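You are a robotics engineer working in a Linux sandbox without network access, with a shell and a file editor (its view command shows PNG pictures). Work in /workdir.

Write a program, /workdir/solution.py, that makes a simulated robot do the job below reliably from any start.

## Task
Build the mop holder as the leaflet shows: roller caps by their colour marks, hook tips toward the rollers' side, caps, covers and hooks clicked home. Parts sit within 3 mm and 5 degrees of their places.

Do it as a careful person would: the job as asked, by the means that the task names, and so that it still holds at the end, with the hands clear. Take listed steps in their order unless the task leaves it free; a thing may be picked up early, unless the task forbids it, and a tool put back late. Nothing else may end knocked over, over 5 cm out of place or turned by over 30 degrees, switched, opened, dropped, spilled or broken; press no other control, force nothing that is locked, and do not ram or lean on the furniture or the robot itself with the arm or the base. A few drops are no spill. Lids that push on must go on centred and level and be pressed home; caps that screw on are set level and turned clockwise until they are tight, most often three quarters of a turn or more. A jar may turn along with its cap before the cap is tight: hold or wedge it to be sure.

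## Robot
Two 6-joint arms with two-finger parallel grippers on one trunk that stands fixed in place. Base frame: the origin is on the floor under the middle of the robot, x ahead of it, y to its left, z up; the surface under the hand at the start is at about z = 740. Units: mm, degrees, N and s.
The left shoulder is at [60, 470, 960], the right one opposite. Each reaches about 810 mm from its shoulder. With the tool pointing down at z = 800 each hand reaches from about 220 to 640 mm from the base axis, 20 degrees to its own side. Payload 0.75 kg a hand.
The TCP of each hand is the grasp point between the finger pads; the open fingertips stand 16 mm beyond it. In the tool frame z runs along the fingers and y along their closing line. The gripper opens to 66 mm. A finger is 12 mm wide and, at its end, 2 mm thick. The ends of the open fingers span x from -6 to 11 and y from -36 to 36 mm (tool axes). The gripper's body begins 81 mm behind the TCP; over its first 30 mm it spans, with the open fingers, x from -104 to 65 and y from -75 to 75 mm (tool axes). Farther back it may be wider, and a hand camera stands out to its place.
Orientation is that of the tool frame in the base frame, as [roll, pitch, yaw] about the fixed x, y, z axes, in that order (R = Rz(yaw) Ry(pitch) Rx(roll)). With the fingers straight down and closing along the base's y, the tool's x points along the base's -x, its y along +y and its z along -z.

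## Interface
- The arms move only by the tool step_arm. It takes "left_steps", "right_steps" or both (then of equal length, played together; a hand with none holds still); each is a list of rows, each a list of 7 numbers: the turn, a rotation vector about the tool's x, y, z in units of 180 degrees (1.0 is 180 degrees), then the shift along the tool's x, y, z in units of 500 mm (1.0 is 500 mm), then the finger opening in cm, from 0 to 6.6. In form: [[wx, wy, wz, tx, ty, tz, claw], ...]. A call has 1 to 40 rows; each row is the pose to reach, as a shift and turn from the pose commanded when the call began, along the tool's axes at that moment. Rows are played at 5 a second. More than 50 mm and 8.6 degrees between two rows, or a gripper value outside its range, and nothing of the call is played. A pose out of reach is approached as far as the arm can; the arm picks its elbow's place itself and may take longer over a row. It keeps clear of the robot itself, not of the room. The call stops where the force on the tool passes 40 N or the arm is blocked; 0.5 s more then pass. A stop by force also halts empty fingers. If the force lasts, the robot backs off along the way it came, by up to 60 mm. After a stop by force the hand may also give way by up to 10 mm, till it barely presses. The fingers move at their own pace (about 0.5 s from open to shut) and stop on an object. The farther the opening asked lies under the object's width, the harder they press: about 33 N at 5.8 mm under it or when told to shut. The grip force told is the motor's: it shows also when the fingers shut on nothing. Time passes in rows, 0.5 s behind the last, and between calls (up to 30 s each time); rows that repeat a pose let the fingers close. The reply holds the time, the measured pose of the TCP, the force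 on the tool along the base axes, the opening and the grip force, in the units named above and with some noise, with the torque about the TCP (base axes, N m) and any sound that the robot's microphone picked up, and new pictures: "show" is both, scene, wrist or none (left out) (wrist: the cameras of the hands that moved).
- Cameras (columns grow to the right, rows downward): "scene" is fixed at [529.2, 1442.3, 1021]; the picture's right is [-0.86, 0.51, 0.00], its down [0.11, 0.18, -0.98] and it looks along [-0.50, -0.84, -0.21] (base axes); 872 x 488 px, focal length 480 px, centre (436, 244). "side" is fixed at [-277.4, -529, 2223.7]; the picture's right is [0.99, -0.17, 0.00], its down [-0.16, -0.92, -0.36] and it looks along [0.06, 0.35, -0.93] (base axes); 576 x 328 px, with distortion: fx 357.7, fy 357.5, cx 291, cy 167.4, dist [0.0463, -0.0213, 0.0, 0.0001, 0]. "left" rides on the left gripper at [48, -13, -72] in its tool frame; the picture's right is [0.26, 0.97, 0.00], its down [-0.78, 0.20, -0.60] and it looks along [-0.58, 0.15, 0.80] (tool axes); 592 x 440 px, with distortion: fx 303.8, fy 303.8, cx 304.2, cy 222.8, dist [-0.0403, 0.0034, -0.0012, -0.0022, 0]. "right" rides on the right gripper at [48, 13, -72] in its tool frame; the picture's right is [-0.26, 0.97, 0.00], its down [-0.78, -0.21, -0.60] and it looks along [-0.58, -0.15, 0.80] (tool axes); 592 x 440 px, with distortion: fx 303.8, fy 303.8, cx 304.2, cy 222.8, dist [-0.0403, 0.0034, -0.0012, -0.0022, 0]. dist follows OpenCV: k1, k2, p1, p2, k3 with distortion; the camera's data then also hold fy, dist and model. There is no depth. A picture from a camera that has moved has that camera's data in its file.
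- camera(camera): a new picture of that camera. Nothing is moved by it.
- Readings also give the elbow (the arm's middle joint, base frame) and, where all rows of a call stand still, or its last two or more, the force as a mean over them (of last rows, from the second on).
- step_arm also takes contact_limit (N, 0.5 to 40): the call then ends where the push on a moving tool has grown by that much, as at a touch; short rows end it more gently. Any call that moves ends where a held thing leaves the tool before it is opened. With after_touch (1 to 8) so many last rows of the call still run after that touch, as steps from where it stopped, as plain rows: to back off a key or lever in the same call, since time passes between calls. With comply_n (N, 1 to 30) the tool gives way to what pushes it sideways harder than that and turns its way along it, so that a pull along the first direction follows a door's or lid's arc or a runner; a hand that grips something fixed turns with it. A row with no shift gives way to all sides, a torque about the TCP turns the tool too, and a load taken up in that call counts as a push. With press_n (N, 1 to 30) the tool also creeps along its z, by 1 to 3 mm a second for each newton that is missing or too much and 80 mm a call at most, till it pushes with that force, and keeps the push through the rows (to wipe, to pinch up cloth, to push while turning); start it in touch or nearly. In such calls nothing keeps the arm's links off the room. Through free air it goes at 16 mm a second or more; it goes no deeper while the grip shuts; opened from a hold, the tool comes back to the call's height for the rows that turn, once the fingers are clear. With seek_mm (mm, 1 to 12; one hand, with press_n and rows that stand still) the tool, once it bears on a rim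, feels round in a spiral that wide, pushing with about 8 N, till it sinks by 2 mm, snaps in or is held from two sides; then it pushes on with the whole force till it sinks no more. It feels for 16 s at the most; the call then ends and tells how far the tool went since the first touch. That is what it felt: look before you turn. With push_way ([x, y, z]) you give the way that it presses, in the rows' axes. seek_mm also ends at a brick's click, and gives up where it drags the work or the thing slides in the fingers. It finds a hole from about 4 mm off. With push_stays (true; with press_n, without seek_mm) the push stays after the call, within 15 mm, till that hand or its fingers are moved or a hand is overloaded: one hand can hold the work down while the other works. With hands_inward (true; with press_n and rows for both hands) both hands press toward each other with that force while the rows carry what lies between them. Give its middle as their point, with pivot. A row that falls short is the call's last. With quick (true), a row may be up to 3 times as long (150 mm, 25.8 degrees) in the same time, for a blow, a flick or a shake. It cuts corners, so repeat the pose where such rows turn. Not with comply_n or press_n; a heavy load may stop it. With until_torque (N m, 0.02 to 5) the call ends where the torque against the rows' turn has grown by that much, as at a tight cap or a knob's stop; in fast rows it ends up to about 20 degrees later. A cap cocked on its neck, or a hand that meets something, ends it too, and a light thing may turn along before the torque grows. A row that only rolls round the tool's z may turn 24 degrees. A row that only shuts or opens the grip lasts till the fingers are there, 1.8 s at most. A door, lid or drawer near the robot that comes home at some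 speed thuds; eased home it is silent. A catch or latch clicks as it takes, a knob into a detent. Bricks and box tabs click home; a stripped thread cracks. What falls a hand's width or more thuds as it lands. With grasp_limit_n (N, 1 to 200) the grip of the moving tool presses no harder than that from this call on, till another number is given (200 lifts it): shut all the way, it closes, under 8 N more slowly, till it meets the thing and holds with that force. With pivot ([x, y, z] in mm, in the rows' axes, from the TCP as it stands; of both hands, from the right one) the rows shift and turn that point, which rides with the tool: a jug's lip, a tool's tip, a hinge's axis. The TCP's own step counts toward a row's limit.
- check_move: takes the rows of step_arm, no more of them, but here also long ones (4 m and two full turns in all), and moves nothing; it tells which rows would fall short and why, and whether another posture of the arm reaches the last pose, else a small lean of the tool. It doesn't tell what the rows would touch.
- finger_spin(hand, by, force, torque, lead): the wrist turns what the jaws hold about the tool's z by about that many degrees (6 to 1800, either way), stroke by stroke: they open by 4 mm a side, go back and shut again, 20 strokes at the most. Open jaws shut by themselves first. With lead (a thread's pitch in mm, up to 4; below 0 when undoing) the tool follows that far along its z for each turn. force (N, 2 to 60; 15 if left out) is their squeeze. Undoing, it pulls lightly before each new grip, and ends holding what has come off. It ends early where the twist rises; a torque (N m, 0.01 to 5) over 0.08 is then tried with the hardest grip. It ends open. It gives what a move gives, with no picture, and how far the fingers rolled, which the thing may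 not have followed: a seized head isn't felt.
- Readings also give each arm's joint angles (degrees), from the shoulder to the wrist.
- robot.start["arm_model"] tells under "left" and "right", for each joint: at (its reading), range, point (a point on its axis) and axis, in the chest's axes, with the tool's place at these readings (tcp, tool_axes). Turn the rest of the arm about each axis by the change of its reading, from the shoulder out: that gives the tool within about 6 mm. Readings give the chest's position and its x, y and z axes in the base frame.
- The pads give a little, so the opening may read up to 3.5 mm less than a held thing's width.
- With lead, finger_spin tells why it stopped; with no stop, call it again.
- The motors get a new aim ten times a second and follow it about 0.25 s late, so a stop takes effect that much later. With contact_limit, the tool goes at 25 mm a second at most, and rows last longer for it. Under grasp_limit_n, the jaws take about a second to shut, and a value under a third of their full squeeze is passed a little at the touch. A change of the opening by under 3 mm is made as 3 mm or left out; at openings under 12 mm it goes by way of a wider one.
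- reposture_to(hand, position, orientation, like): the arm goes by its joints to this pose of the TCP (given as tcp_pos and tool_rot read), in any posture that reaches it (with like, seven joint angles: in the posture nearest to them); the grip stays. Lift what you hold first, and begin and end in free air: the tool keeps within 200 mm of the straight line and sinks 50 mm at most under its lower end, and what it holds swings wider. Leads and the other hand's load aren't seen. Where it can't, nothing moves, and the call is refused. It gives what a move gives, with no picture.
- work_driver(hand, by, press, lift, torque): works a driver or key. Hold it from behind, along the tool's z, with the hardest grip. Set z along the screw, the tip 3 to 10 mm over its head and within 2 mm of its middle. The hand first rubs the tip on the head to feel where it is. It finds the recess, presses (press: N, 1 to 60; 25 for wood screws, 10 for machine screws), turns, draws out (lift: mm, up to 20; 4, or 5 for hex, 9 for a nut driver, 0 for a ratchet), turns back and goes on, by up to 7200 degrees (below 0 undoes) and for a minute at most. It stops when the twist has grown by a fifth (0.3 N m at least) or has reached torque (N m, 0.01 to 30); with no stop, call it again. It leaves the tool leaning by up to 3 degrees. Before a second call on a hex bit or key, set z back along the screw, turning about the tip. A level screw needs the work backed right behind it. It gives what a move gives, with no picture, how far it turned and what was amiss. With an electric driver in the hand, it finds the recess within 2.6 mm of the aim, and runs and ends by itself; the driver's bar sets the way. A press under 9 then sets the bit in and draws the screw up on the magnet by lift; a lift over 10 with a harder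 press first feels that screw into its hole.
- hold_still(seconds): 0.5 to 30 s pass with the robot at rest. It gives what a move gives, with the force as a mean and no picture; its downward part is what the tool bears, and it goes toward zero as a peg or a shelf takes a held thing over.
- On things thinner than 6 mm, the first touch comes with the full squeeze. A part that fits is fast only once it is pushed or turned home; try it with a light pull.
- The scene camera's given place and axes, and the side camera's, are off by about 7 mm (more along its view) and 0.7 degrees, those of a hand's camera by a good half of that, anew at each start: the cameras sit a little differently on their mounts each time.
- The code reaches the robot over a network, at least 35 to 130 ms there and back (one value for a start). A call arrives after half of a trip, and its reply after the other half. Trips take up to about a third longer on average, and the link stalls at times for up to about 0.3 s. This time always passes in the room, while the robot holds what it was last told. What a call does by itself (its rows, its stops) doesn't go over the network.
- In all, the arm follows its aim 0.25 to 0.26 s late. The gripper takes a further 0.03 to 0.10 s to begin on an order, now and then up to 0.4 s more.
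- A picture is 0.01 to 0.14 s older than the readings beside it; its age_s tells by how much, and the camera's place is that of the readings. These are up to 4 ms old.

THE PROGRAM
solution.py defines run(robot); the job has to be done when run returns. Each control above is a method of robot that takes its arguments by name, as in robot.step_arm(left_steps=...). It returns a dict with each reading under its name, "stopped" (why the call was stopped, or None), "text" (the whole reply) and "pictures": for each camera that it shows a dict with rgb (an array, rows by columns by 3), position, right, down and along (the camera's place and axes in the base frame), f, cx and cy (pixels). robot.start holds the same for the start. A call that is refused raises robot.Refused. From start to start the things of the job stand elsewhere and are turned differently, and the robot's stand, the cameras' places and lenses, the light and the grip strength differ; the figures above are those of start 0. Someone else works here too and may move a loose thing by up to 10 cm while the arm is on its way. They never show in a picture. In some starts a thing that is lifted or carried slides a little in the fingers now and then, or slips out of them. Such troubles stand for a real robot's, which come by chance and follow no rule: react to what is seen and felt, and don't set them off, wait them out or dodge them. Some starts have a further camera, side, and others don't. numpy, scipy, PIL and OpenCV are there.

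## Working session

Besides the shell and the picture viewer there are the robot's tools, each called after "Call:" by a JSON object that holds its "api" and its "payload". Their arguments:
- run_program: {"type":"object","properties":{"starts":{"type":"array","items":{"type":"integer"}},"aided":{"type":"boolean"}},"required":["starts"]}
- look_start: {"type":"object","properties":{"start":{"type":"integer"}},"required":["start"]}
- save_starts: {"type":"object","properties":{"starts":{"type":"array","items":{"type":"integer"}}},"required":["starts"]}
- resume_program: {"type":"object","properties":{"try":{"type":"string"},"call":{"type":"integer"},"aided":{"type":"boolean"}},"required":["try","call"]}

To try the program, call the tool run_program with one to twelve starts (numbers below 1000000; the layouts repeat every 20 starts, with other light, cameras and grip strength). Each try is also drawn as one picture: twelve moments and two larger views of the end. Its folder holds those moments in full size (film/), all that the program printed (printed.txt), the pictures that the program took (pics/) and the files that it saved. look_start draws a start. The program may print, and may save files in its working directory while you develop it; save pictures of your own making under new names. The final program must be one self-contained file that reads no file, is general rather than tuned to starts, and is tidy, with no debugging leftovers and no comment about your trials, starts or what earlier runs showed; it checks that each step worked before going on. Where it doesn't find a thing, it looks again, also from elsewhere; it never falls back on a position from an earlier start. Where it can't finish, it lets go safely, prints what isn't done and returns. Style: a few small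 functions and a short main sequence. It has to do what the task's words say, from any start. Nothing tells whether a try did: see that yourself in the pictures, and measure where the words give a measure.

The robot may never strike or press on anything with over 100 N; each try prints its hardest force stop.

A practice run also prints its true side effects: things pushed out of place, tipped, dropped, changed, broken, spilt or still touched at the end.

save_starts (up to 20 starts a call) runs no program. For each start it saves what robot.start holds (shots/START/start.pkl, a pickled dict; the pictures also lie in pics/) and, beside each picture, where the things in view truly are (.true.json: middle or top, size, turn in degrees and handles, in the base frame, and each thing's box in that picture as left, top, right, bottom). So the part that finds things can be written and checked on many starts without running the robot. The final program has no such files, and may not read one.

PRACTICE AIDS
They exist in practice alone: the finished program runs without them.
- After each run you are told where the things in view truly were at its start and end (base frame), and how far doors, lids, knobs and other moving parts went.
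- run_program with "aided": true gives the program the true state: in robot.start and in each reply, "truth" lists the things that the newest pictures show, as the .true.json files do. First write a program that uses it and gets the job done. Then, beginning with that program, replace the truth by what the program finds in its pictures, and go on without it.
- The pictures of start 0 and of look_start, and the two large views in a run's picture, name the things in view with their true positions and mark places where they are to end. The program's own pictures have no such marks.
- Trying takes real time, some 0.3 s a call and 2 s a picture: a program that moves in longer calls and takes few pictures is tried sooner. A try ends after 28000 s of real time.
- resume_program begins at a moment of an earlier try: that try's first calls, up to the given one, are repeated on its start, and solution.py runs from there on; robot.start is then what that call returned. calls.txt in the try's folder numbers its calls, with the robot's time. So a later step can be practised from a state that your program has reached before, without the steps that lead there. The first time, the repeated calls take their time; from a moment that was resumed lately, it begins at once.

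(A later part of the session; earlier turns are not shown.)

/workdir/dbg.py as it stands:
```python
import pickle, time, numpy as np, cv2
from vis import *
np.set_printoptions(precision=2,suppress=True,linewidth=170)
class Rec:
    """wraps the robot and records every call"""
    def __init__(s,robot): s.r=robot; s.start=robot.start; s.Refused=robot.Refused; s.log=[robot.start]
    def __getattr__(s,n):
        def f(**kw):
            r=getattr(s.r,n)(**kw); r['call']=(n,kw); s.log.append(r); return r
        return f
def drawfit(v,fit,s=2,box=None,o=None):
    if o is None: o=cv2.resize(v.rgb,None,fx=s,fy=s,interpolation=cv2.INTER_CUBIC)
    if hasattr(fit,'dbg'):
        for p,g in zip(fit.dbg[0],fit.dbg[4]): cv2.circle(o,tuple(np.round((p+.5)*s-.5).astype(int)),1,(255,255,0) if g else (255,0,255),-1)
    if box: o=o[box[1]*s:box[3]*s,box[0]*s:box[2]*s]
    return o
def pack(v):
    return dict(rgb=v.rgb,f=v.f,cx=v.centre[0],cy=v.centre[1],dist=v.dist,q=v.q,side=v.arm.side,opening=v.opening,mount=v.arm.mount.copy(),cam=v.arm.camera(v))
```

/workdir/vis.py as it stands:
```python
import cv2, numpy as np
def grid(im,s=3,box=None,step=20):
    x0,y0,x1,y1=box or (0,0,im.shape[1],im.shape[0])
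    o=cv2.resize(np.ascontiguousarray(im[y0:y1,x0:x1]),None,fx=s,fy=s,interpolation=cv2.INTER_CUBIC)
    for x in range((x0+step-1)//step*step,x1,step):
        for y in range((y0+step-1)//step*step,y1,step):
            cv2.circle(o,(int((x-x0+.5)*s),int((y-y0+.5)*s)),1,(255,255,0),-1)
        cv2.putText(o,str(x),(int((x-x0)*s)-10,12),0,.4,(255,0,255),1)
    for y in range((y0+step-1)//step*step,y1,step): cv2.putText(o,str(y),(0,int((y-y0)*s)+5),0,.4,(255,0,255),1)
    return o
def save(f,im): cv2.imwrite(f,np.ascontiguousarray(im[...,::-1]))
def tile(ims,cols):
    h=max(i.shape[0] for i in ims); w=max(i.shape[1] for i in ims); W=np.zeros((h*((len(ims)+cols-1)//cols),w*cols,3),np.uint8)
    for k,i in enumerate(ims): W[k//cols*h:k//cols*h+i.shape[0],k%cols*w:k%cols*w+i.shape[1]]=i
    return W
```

```bash
cd /workdir; cat > t1.py <<'E'
import pickle,sys
from dbg import *
for run in ('008_start0','008_start11'):
    log,shots,st=pickle.load(open(f'runs/{run}/log.pkl','rb'))
    print([t for t,_ in shots])
    for tag in ('survey','hook','cover','level'):
        ims=[s['rgb'] for t,s in shots if t==tag]
        save(f'v/{run}_{tag}.png',tile(ims,3))
    for t in log[0]['truth']: print(t)
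E
python t1.py | cut -c1-330
```

```text
['plate', 'plate', 'plate', 'plate', 'plate', 'plate', 'survey', 'survey', 'hook', 'hook', 'hook', 'hook', 'hook', 'hook', 'hook', 'hook', 'hook', 'hook', 'hook', 'hook', 'cover', 'cover', 'cover', 'level', 'level', 'level', 'plate', 'plate', 'plate', 'plate', 'plate', 'plate', 'roller', 'roller', 'roller', 'cap', 'cap', 'cap']
{'name': 'mop holder plate', 'centre': [427.0, -80.0, 763.0], 'size': [450.0, 90.0, 46.0], 'yaw': -94.0, 'tilt': 0, 'foot_top_z': [740.0, 785.0]}
{'name': 'rubber roller', 'centre': [290.0, 325.0, 756.0], 'size': [28.0, 28.0, 24.0], 'yaw': 90.0, 'tilt': 0, 'foot_top_z': [744.0, 768.0]}
{'name': 'rubber roller', 'centre': [290.0, 275.0, 756.0], 'size': [28.0, 28.0, 24.0], 'yaw': 90.0, 'tilt': 0, 'foot_top_z': [744.0, 768.0]}
{'name': 'rubber roller', 'centre': [290.0, 225.0, 756.0], 'size': [28.0, 28.0, 24.0], 'yaw': 90.0, 'tilt': 0, 'foot_top_z': [744.0, 768.0]}
{'name': 'rubber roller', 'centre': [365.0, 342.0, 756.0], 'size': [28.0, 28.0, 24.0], 'yaw': 143.0, 'tilt': 0, 'foot_top_z': [744.0, 768.0]}
{'name': 'rubber roller', 'centre': [335.0, 276.0, 756.0], 'size': [28.0, 28.0, 24.0], 'yaw': 8.0, 'tilt': 0, 'foot_top_z': [744.0, 768.0]}
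{'name': 'rubber roller', 'centre': [350.0, 225.0, 756.0], 'size': [28.0, 28.0, 24.0], 'yaw': 90.0, 'tilt': 0, 'foot_top_z': [744.0, 768.0]}
{'name': 'spirit level', 'centre': [444.0, -530.0, 747.0], 'size': [32.0, 12.0, 15.0], 'yaw': 176.0, 'tilt': 0, 'foot_top_z': [740.0, 755.0]}
{'name': 'red roller cap', 'centre': [490.0, 325.0, 752.0], 'size': [22.0, 22.0, 16.0], 'yaw': 90.0, 'tilt': 0, 'foot_top_z': [744.0, 759.0]}
{'name': 'red roller cap', 'centre': [430.0, 325.0, 752.0], 'size': [22.0, 22.0, 16.0], 'yaw': 90.0, 'tilt': 0, 'foot_top_z': [744.0, 759.0]}
{'name': 'blue roller cap', 'centre': [495.0, 176.0, 748.0], 'size': [22.0, 22.0, 16.0], 'yaw': 105.0, 'tilt': 0, 'foot_top_z': [740.0, 755.0]}
{'name': 'blue roller cap', 'centre': [400.0, 213.0, 752.0], 'size': [22.0, 22.0, 16.0], 'yaw': -95.0, 'tilt': 0, 'foot_top_z': [744.0, 759.0]}
{'name': 'green roller cap', 'centre': [524.0, 270.0, 752.0], 'size': [22.0, 22.0, 16.0], 'yaw': -152.0, 'tilt': 0, 'foot_top_z': [744.0, 759.0]}
{'name': 'green roller cap', 'centre': [430.0, 275.0, 752.0], 'size': [22.0, 22.0, 16.0], 'yaw': 90.0, 'tilt': 0, 'foot_top_z': [744.0, 759.0]}
{'name': 'cloth hook', 'centre': [310.0, -377.0, 755.0], 'size': [22.0, 24.0, 44.0], 'yaw': -173.0, 'tilt': 90, 'foot_top_z': [744.0, 766.0]}
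{'name': 'cloth hook', 'centre': [297.0, -437.0, 755.0], 'size': [22.0, 24.0, 44.0], 'yaw': -122.0, 'tilt': 90, 'foot_top_z': [744.0, 766.0]}
['plate', 'plate', 'plate', 'plate', 'plate', 'plate', 'survey', 'survey', 'hook', 'hook', 'hook', 'hook', 'hook', 'hook', 'hook', 'hook', 'hook', 'hook', 'hook', 'hook', 'cover', 'cover', 'cover', 'level', 'level', 'level', 'plate', 'plate', 'plate', 'plate', 'plate', 'plate', 'roller', 'roller', 'roller', 'cap', 'cap', 'cap']
{'name': 'mop holder plate', 'centre': [435.0, -35.0, 763.0], 'size': [450.0, 90.0, 46.0], 'yaw': -84.0, 'tilt': 0, 'foot_top_z': [740.0, 785.0]}
{'name': 'rubber roller', 'centre': [301.0, 397.0, 756.0], 'size': [28.0, 28.0, 24.0], 'yaw': -26.0, 'tilt': 0, 'foot_top_z': [744.0, 768.0]}
{'name': 'rubber roller', 'centre': [313.0, 335.0, 756.0], 'size': [28.0, 28.0, 24.0], 'yaw': 92.0, 'tilt': 0, 'foot_top_z': [744.0, 768.0]}
{'name': 'rubber roller', 'centre': [344.0, 273.0, 756.0], 'size': [28.0, 28.0, 24.0], 'yaw': 117.0, 'tilt': 0, 'foot_top_z': [744.0, 768.0]}
{'name': 'rubber roller', 'centre': [404.0, 388.0, 756.0], 'size': [28.0, 28.0, 24.0], 'yaw': -24.0, 'tilt': 0, 'foot_top_z': [744.0, 768.0]}
{'name': 'rubber roller', 'centre': [373.0, 337.0, 756.0], 'size': [28.0, 28.0, 24.0], 'yaw': 92.0, 'tilt': 0, 'foot_top_z': [744.0, 768.0]}
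{'name': 'rubber roller', 'centre': [405.0, 284.0, 756.0], 'size': [28.0, 28.0, 24.0], 'yaw': -175.0, 'tilt': 0, 'foot_top_z': [744.0, 768.0]}
{'name': 'spirit level', 'centre': [384.0, -309.0, 751.0], 'size': [32.0, 12.0, 15.0], 'yaw': -20.0, 'tilt': 0, 'foot_top_z': [744.0, 759.0]}
{'name': 'red roller cap', 'centre': [512.0, 391.0, 752.0], 'size': [22.0, 22.0, 16.0], 'yaw': 92.0, 'tilt': 0, 'foot_top_z': [744.0, 759.0]}
{'name': 'red roller cap', 'centre': [452.0, 389.0, 752.0], 'size': [22.0, 22.0, 16.0], 'yaw': 92.0, 'tilt': 0, 'foot_top_z': [744.0, 759.0]}
{'name': 'blue roller cap', 'centre': [497.0, 243.0, 748.0], 'size': [22.0, 22.0, 16.0], 'yaw': -38.0, 'tilt': 0, 'foot_top_z': [740.0, 755.0]}
{'name': 'blue roller cap', 'centre': [455.0, 290.0, 752.0], 'size': [22.0, 22.0, 16.0], 'yaw': 92.0, 'tilt': 0, 'foot_top_z': [744.0, 759.0]}
{'name': 'green roller cap', 'centre': [513.0, 341.0, 752.0], 'size': [22.0, 22.0, 16.0], 'yaw': 92.0, 'tilt': 0, 'foot_top_z': [744.0, 759.0]}
{'name': 'green roller cap', 'centre': [453.0, 339.0, 752.0], 'size': [22.0, 22.0, 16.0], 'yaw': 92.0, 'tilt': 0, 'foot_top_z': [744.0, 759.0]}
{'name': 'cloth hook', 'centre': [296.0, -335.0, 766.0], 'size': [22.0, 24.0, 44.0], 'yaw': -84.0, 'tilt': 0, 'foot_top_z': [744.0, 788.0]}
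{'name': 'cloth hook', 'centre': [296.0, -415.0, 766.0], 'size': [22.0, 24.0, 44.0], 'yaw': -100.0, 'tilt': 0, 'foot_top_z': [744.0, 788.0]}
```

View /workdir/start0/pics/000_scene.png

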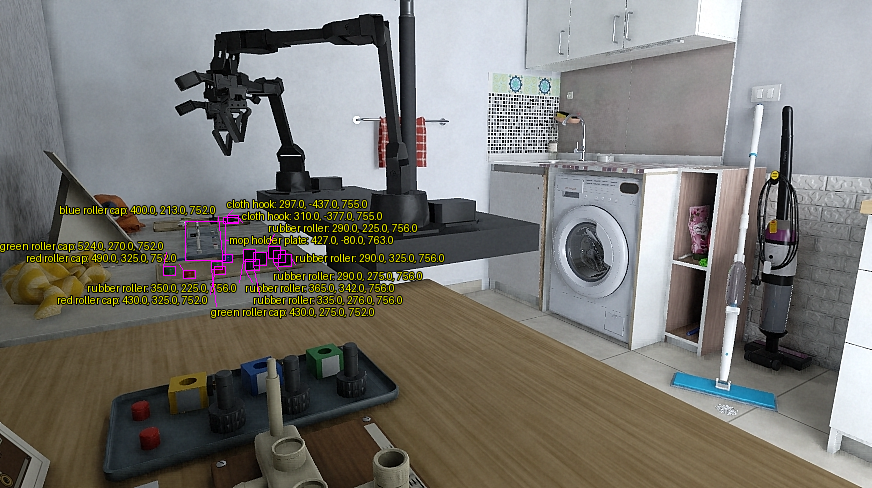

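View /workdir/v/008_start0_survey.png

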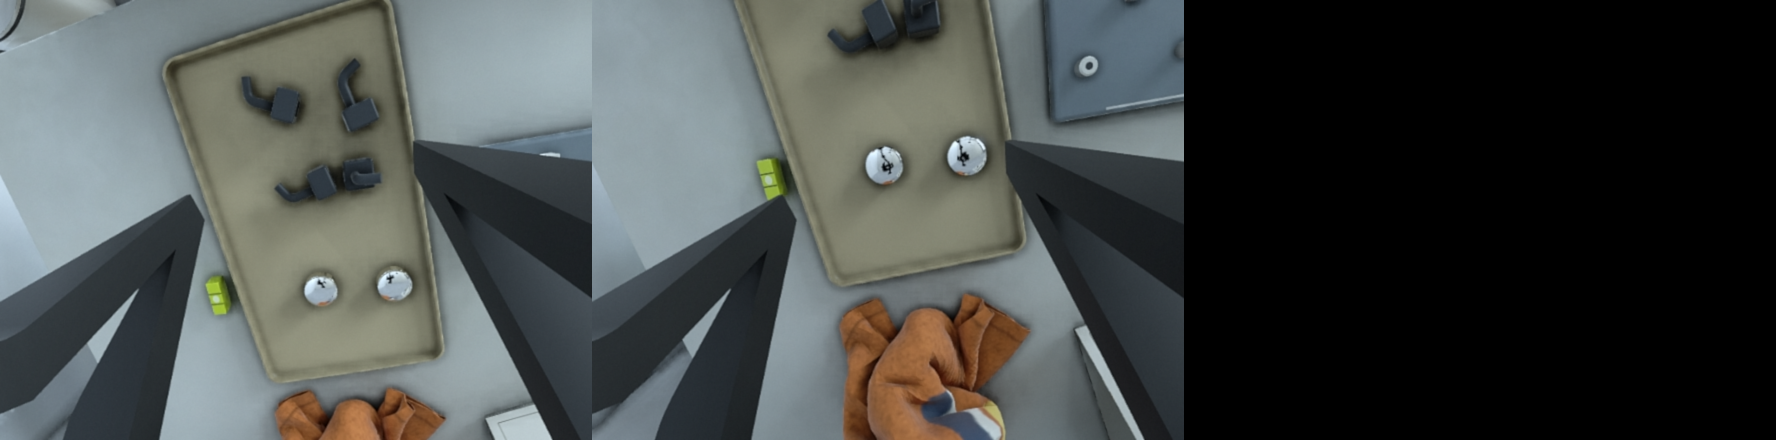

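View /workdir/v/008_start0_hook.png

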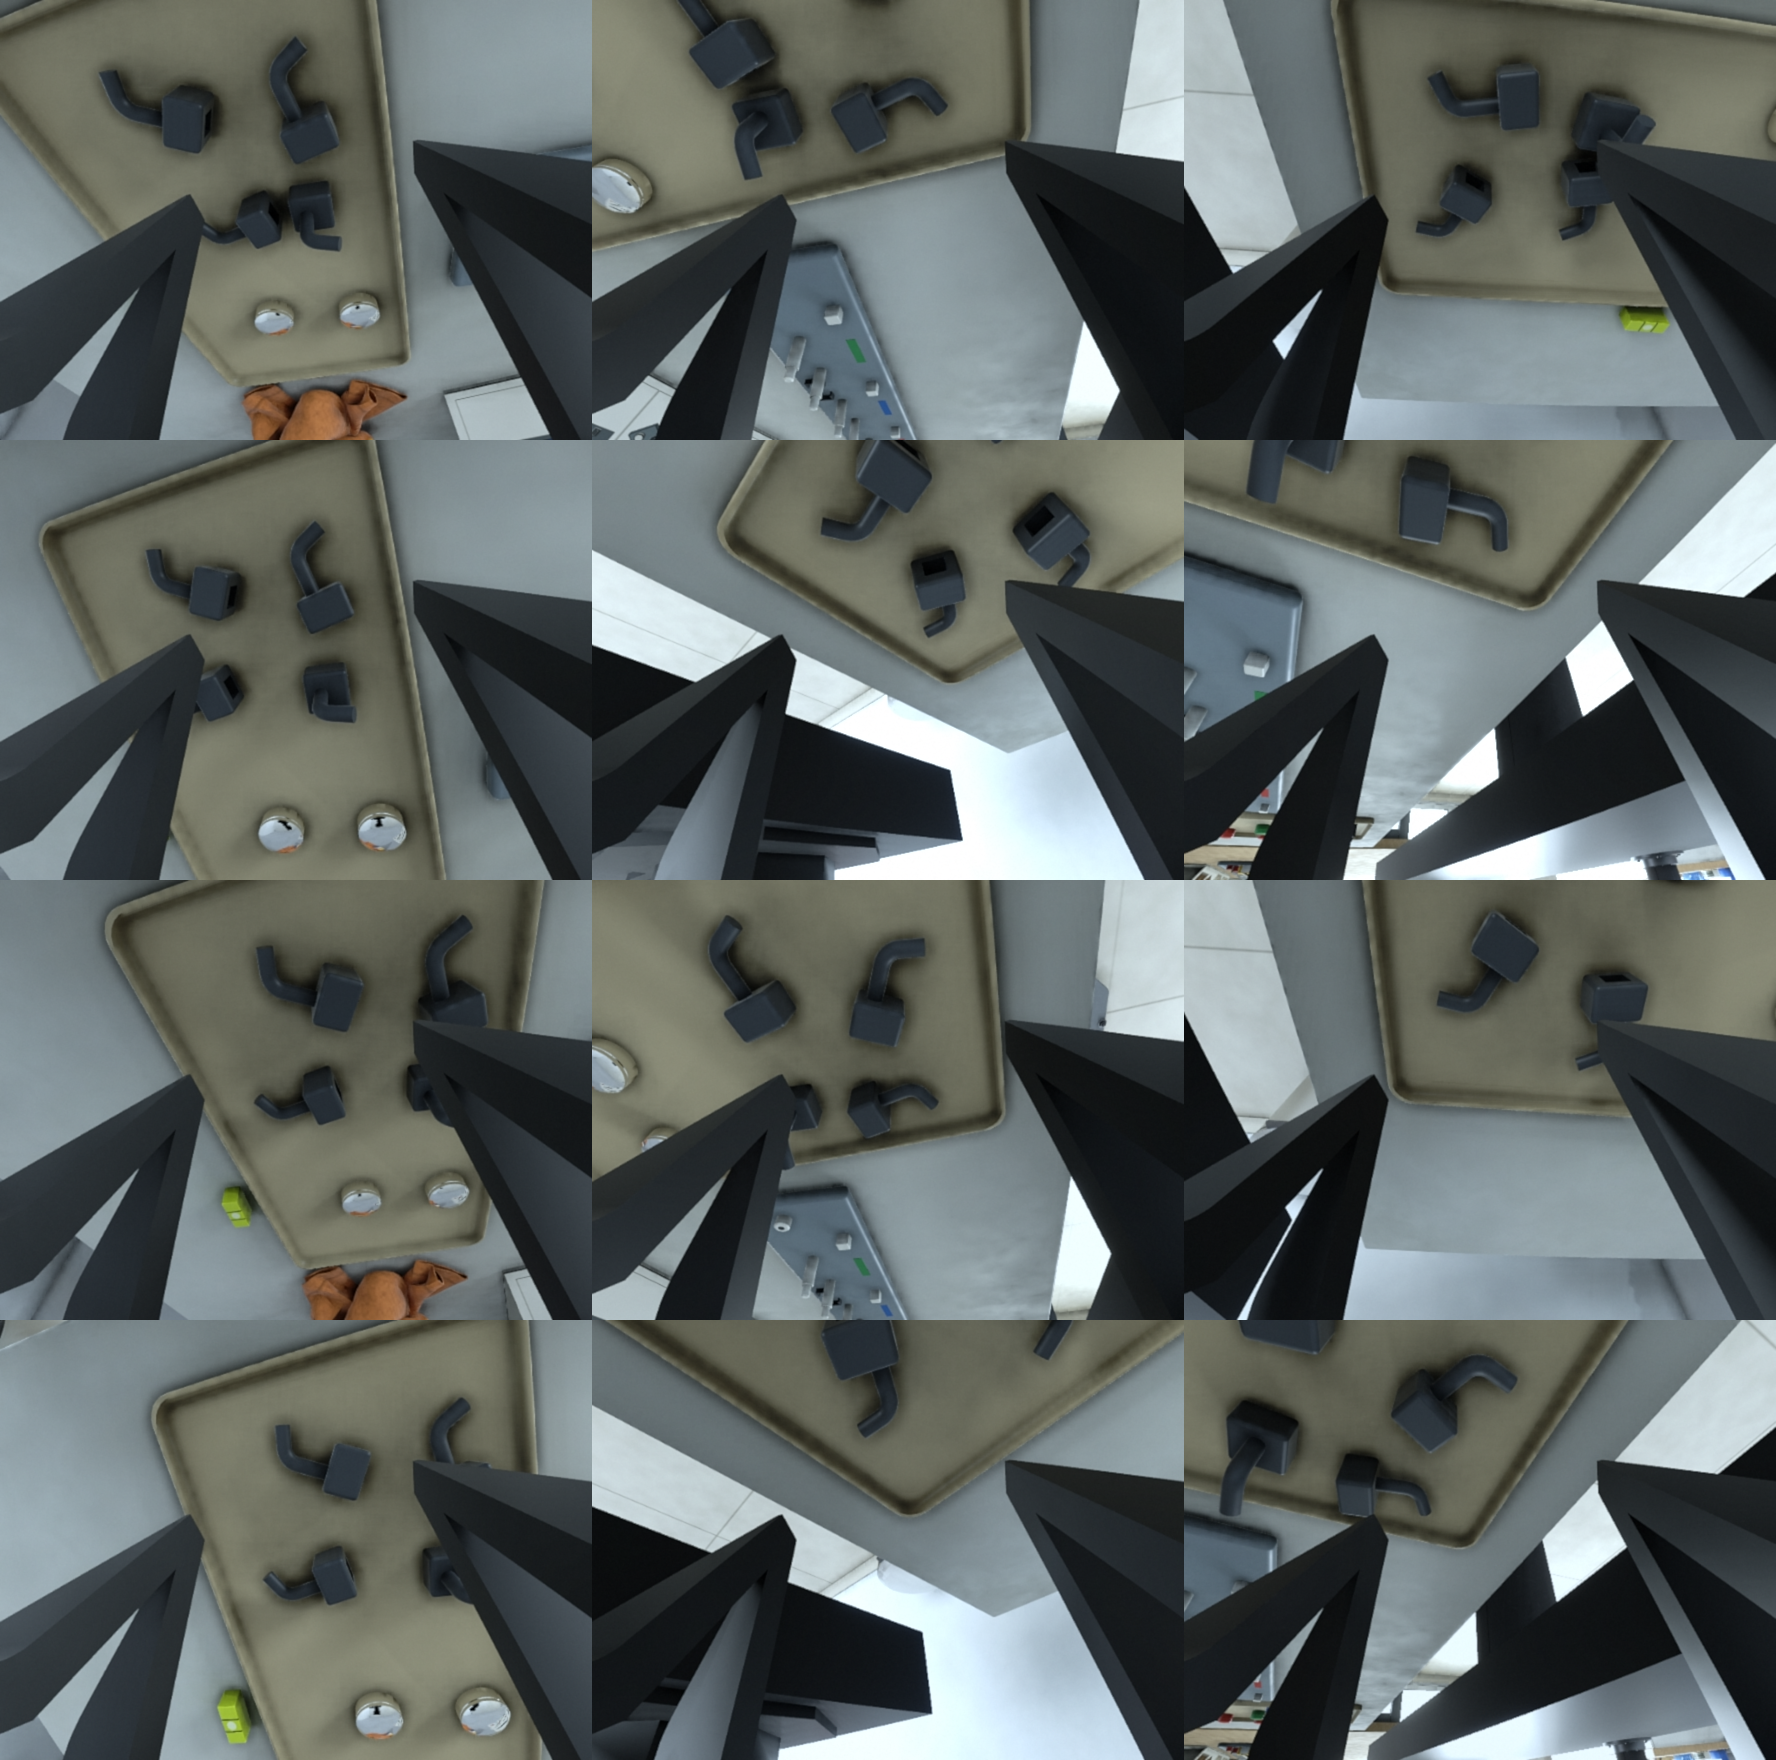

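View /workdir/v/008_start11_hook.png

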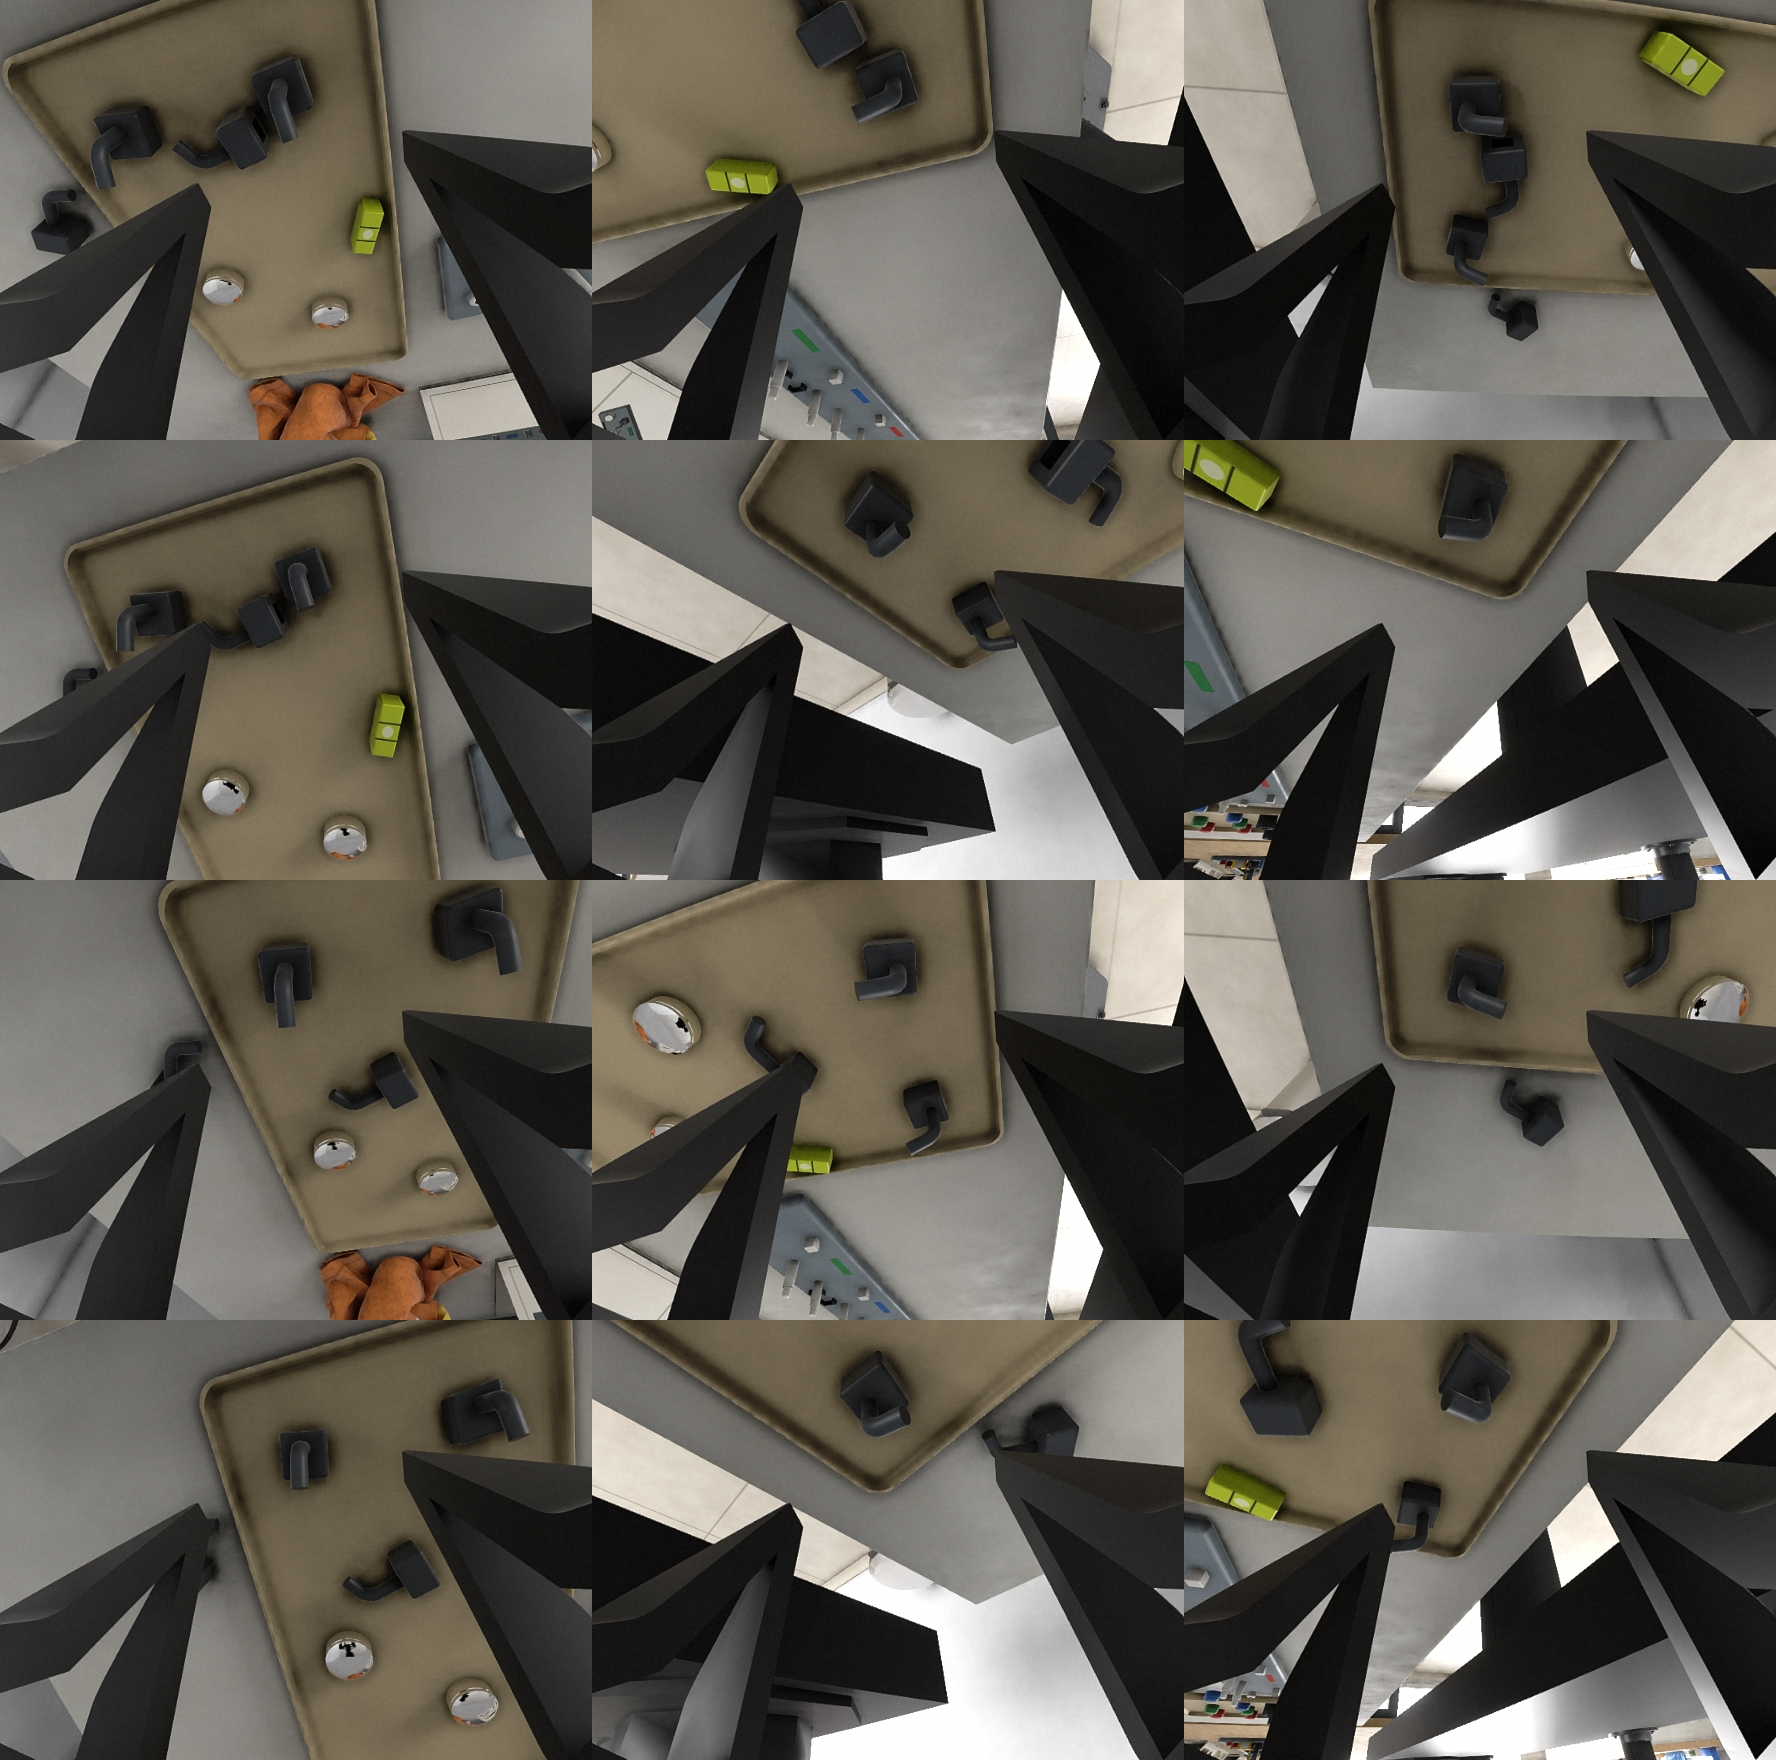

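```bash
cd /workdir; cat > t1.py <<'E'
import pickle,sys
from dbg import *
def get(run,tag): return [s for t,s in pickle.load(open(f'runs/{run}/log.pkl','rb'))[1] if t==tag]
a=get('008_start0','hook'); b=get('008_start11','hook')
def crop(s,cx,cy,r=70,k=4):
    im=s['rgb']; x0=int(np.clip(cx-r,0,592-2*r)); y0=int(np.clip(cy-r,0,440-2*r))
    c=(255*(im[y0:y0+2*r,x0:x0+2*r]/255.)**.6).astype(np.uint8)
    return cv2.resize(c,None,fx=k,fy=k,interpolation=cv2.INTER_CUBIC)
ims=[crop(a[0],160,110),crop(a[4],290,50),crop(a[5],270,65),crop(a[4],450,100),crop(b[0],60,220),crop(b[2],330,310),crop(b[8],345,230),crop(b[10],440,130),crop(b[6],480,60)]
save('v/a.png',tile(ims,3))
c=get('008_start0','cover')+get('008_start11','cover')+get('008_start0','level')
save('v/b.png',tile([s['rgb'] for s in c],3))
E
python t1.py
```

```text
(no output)
```

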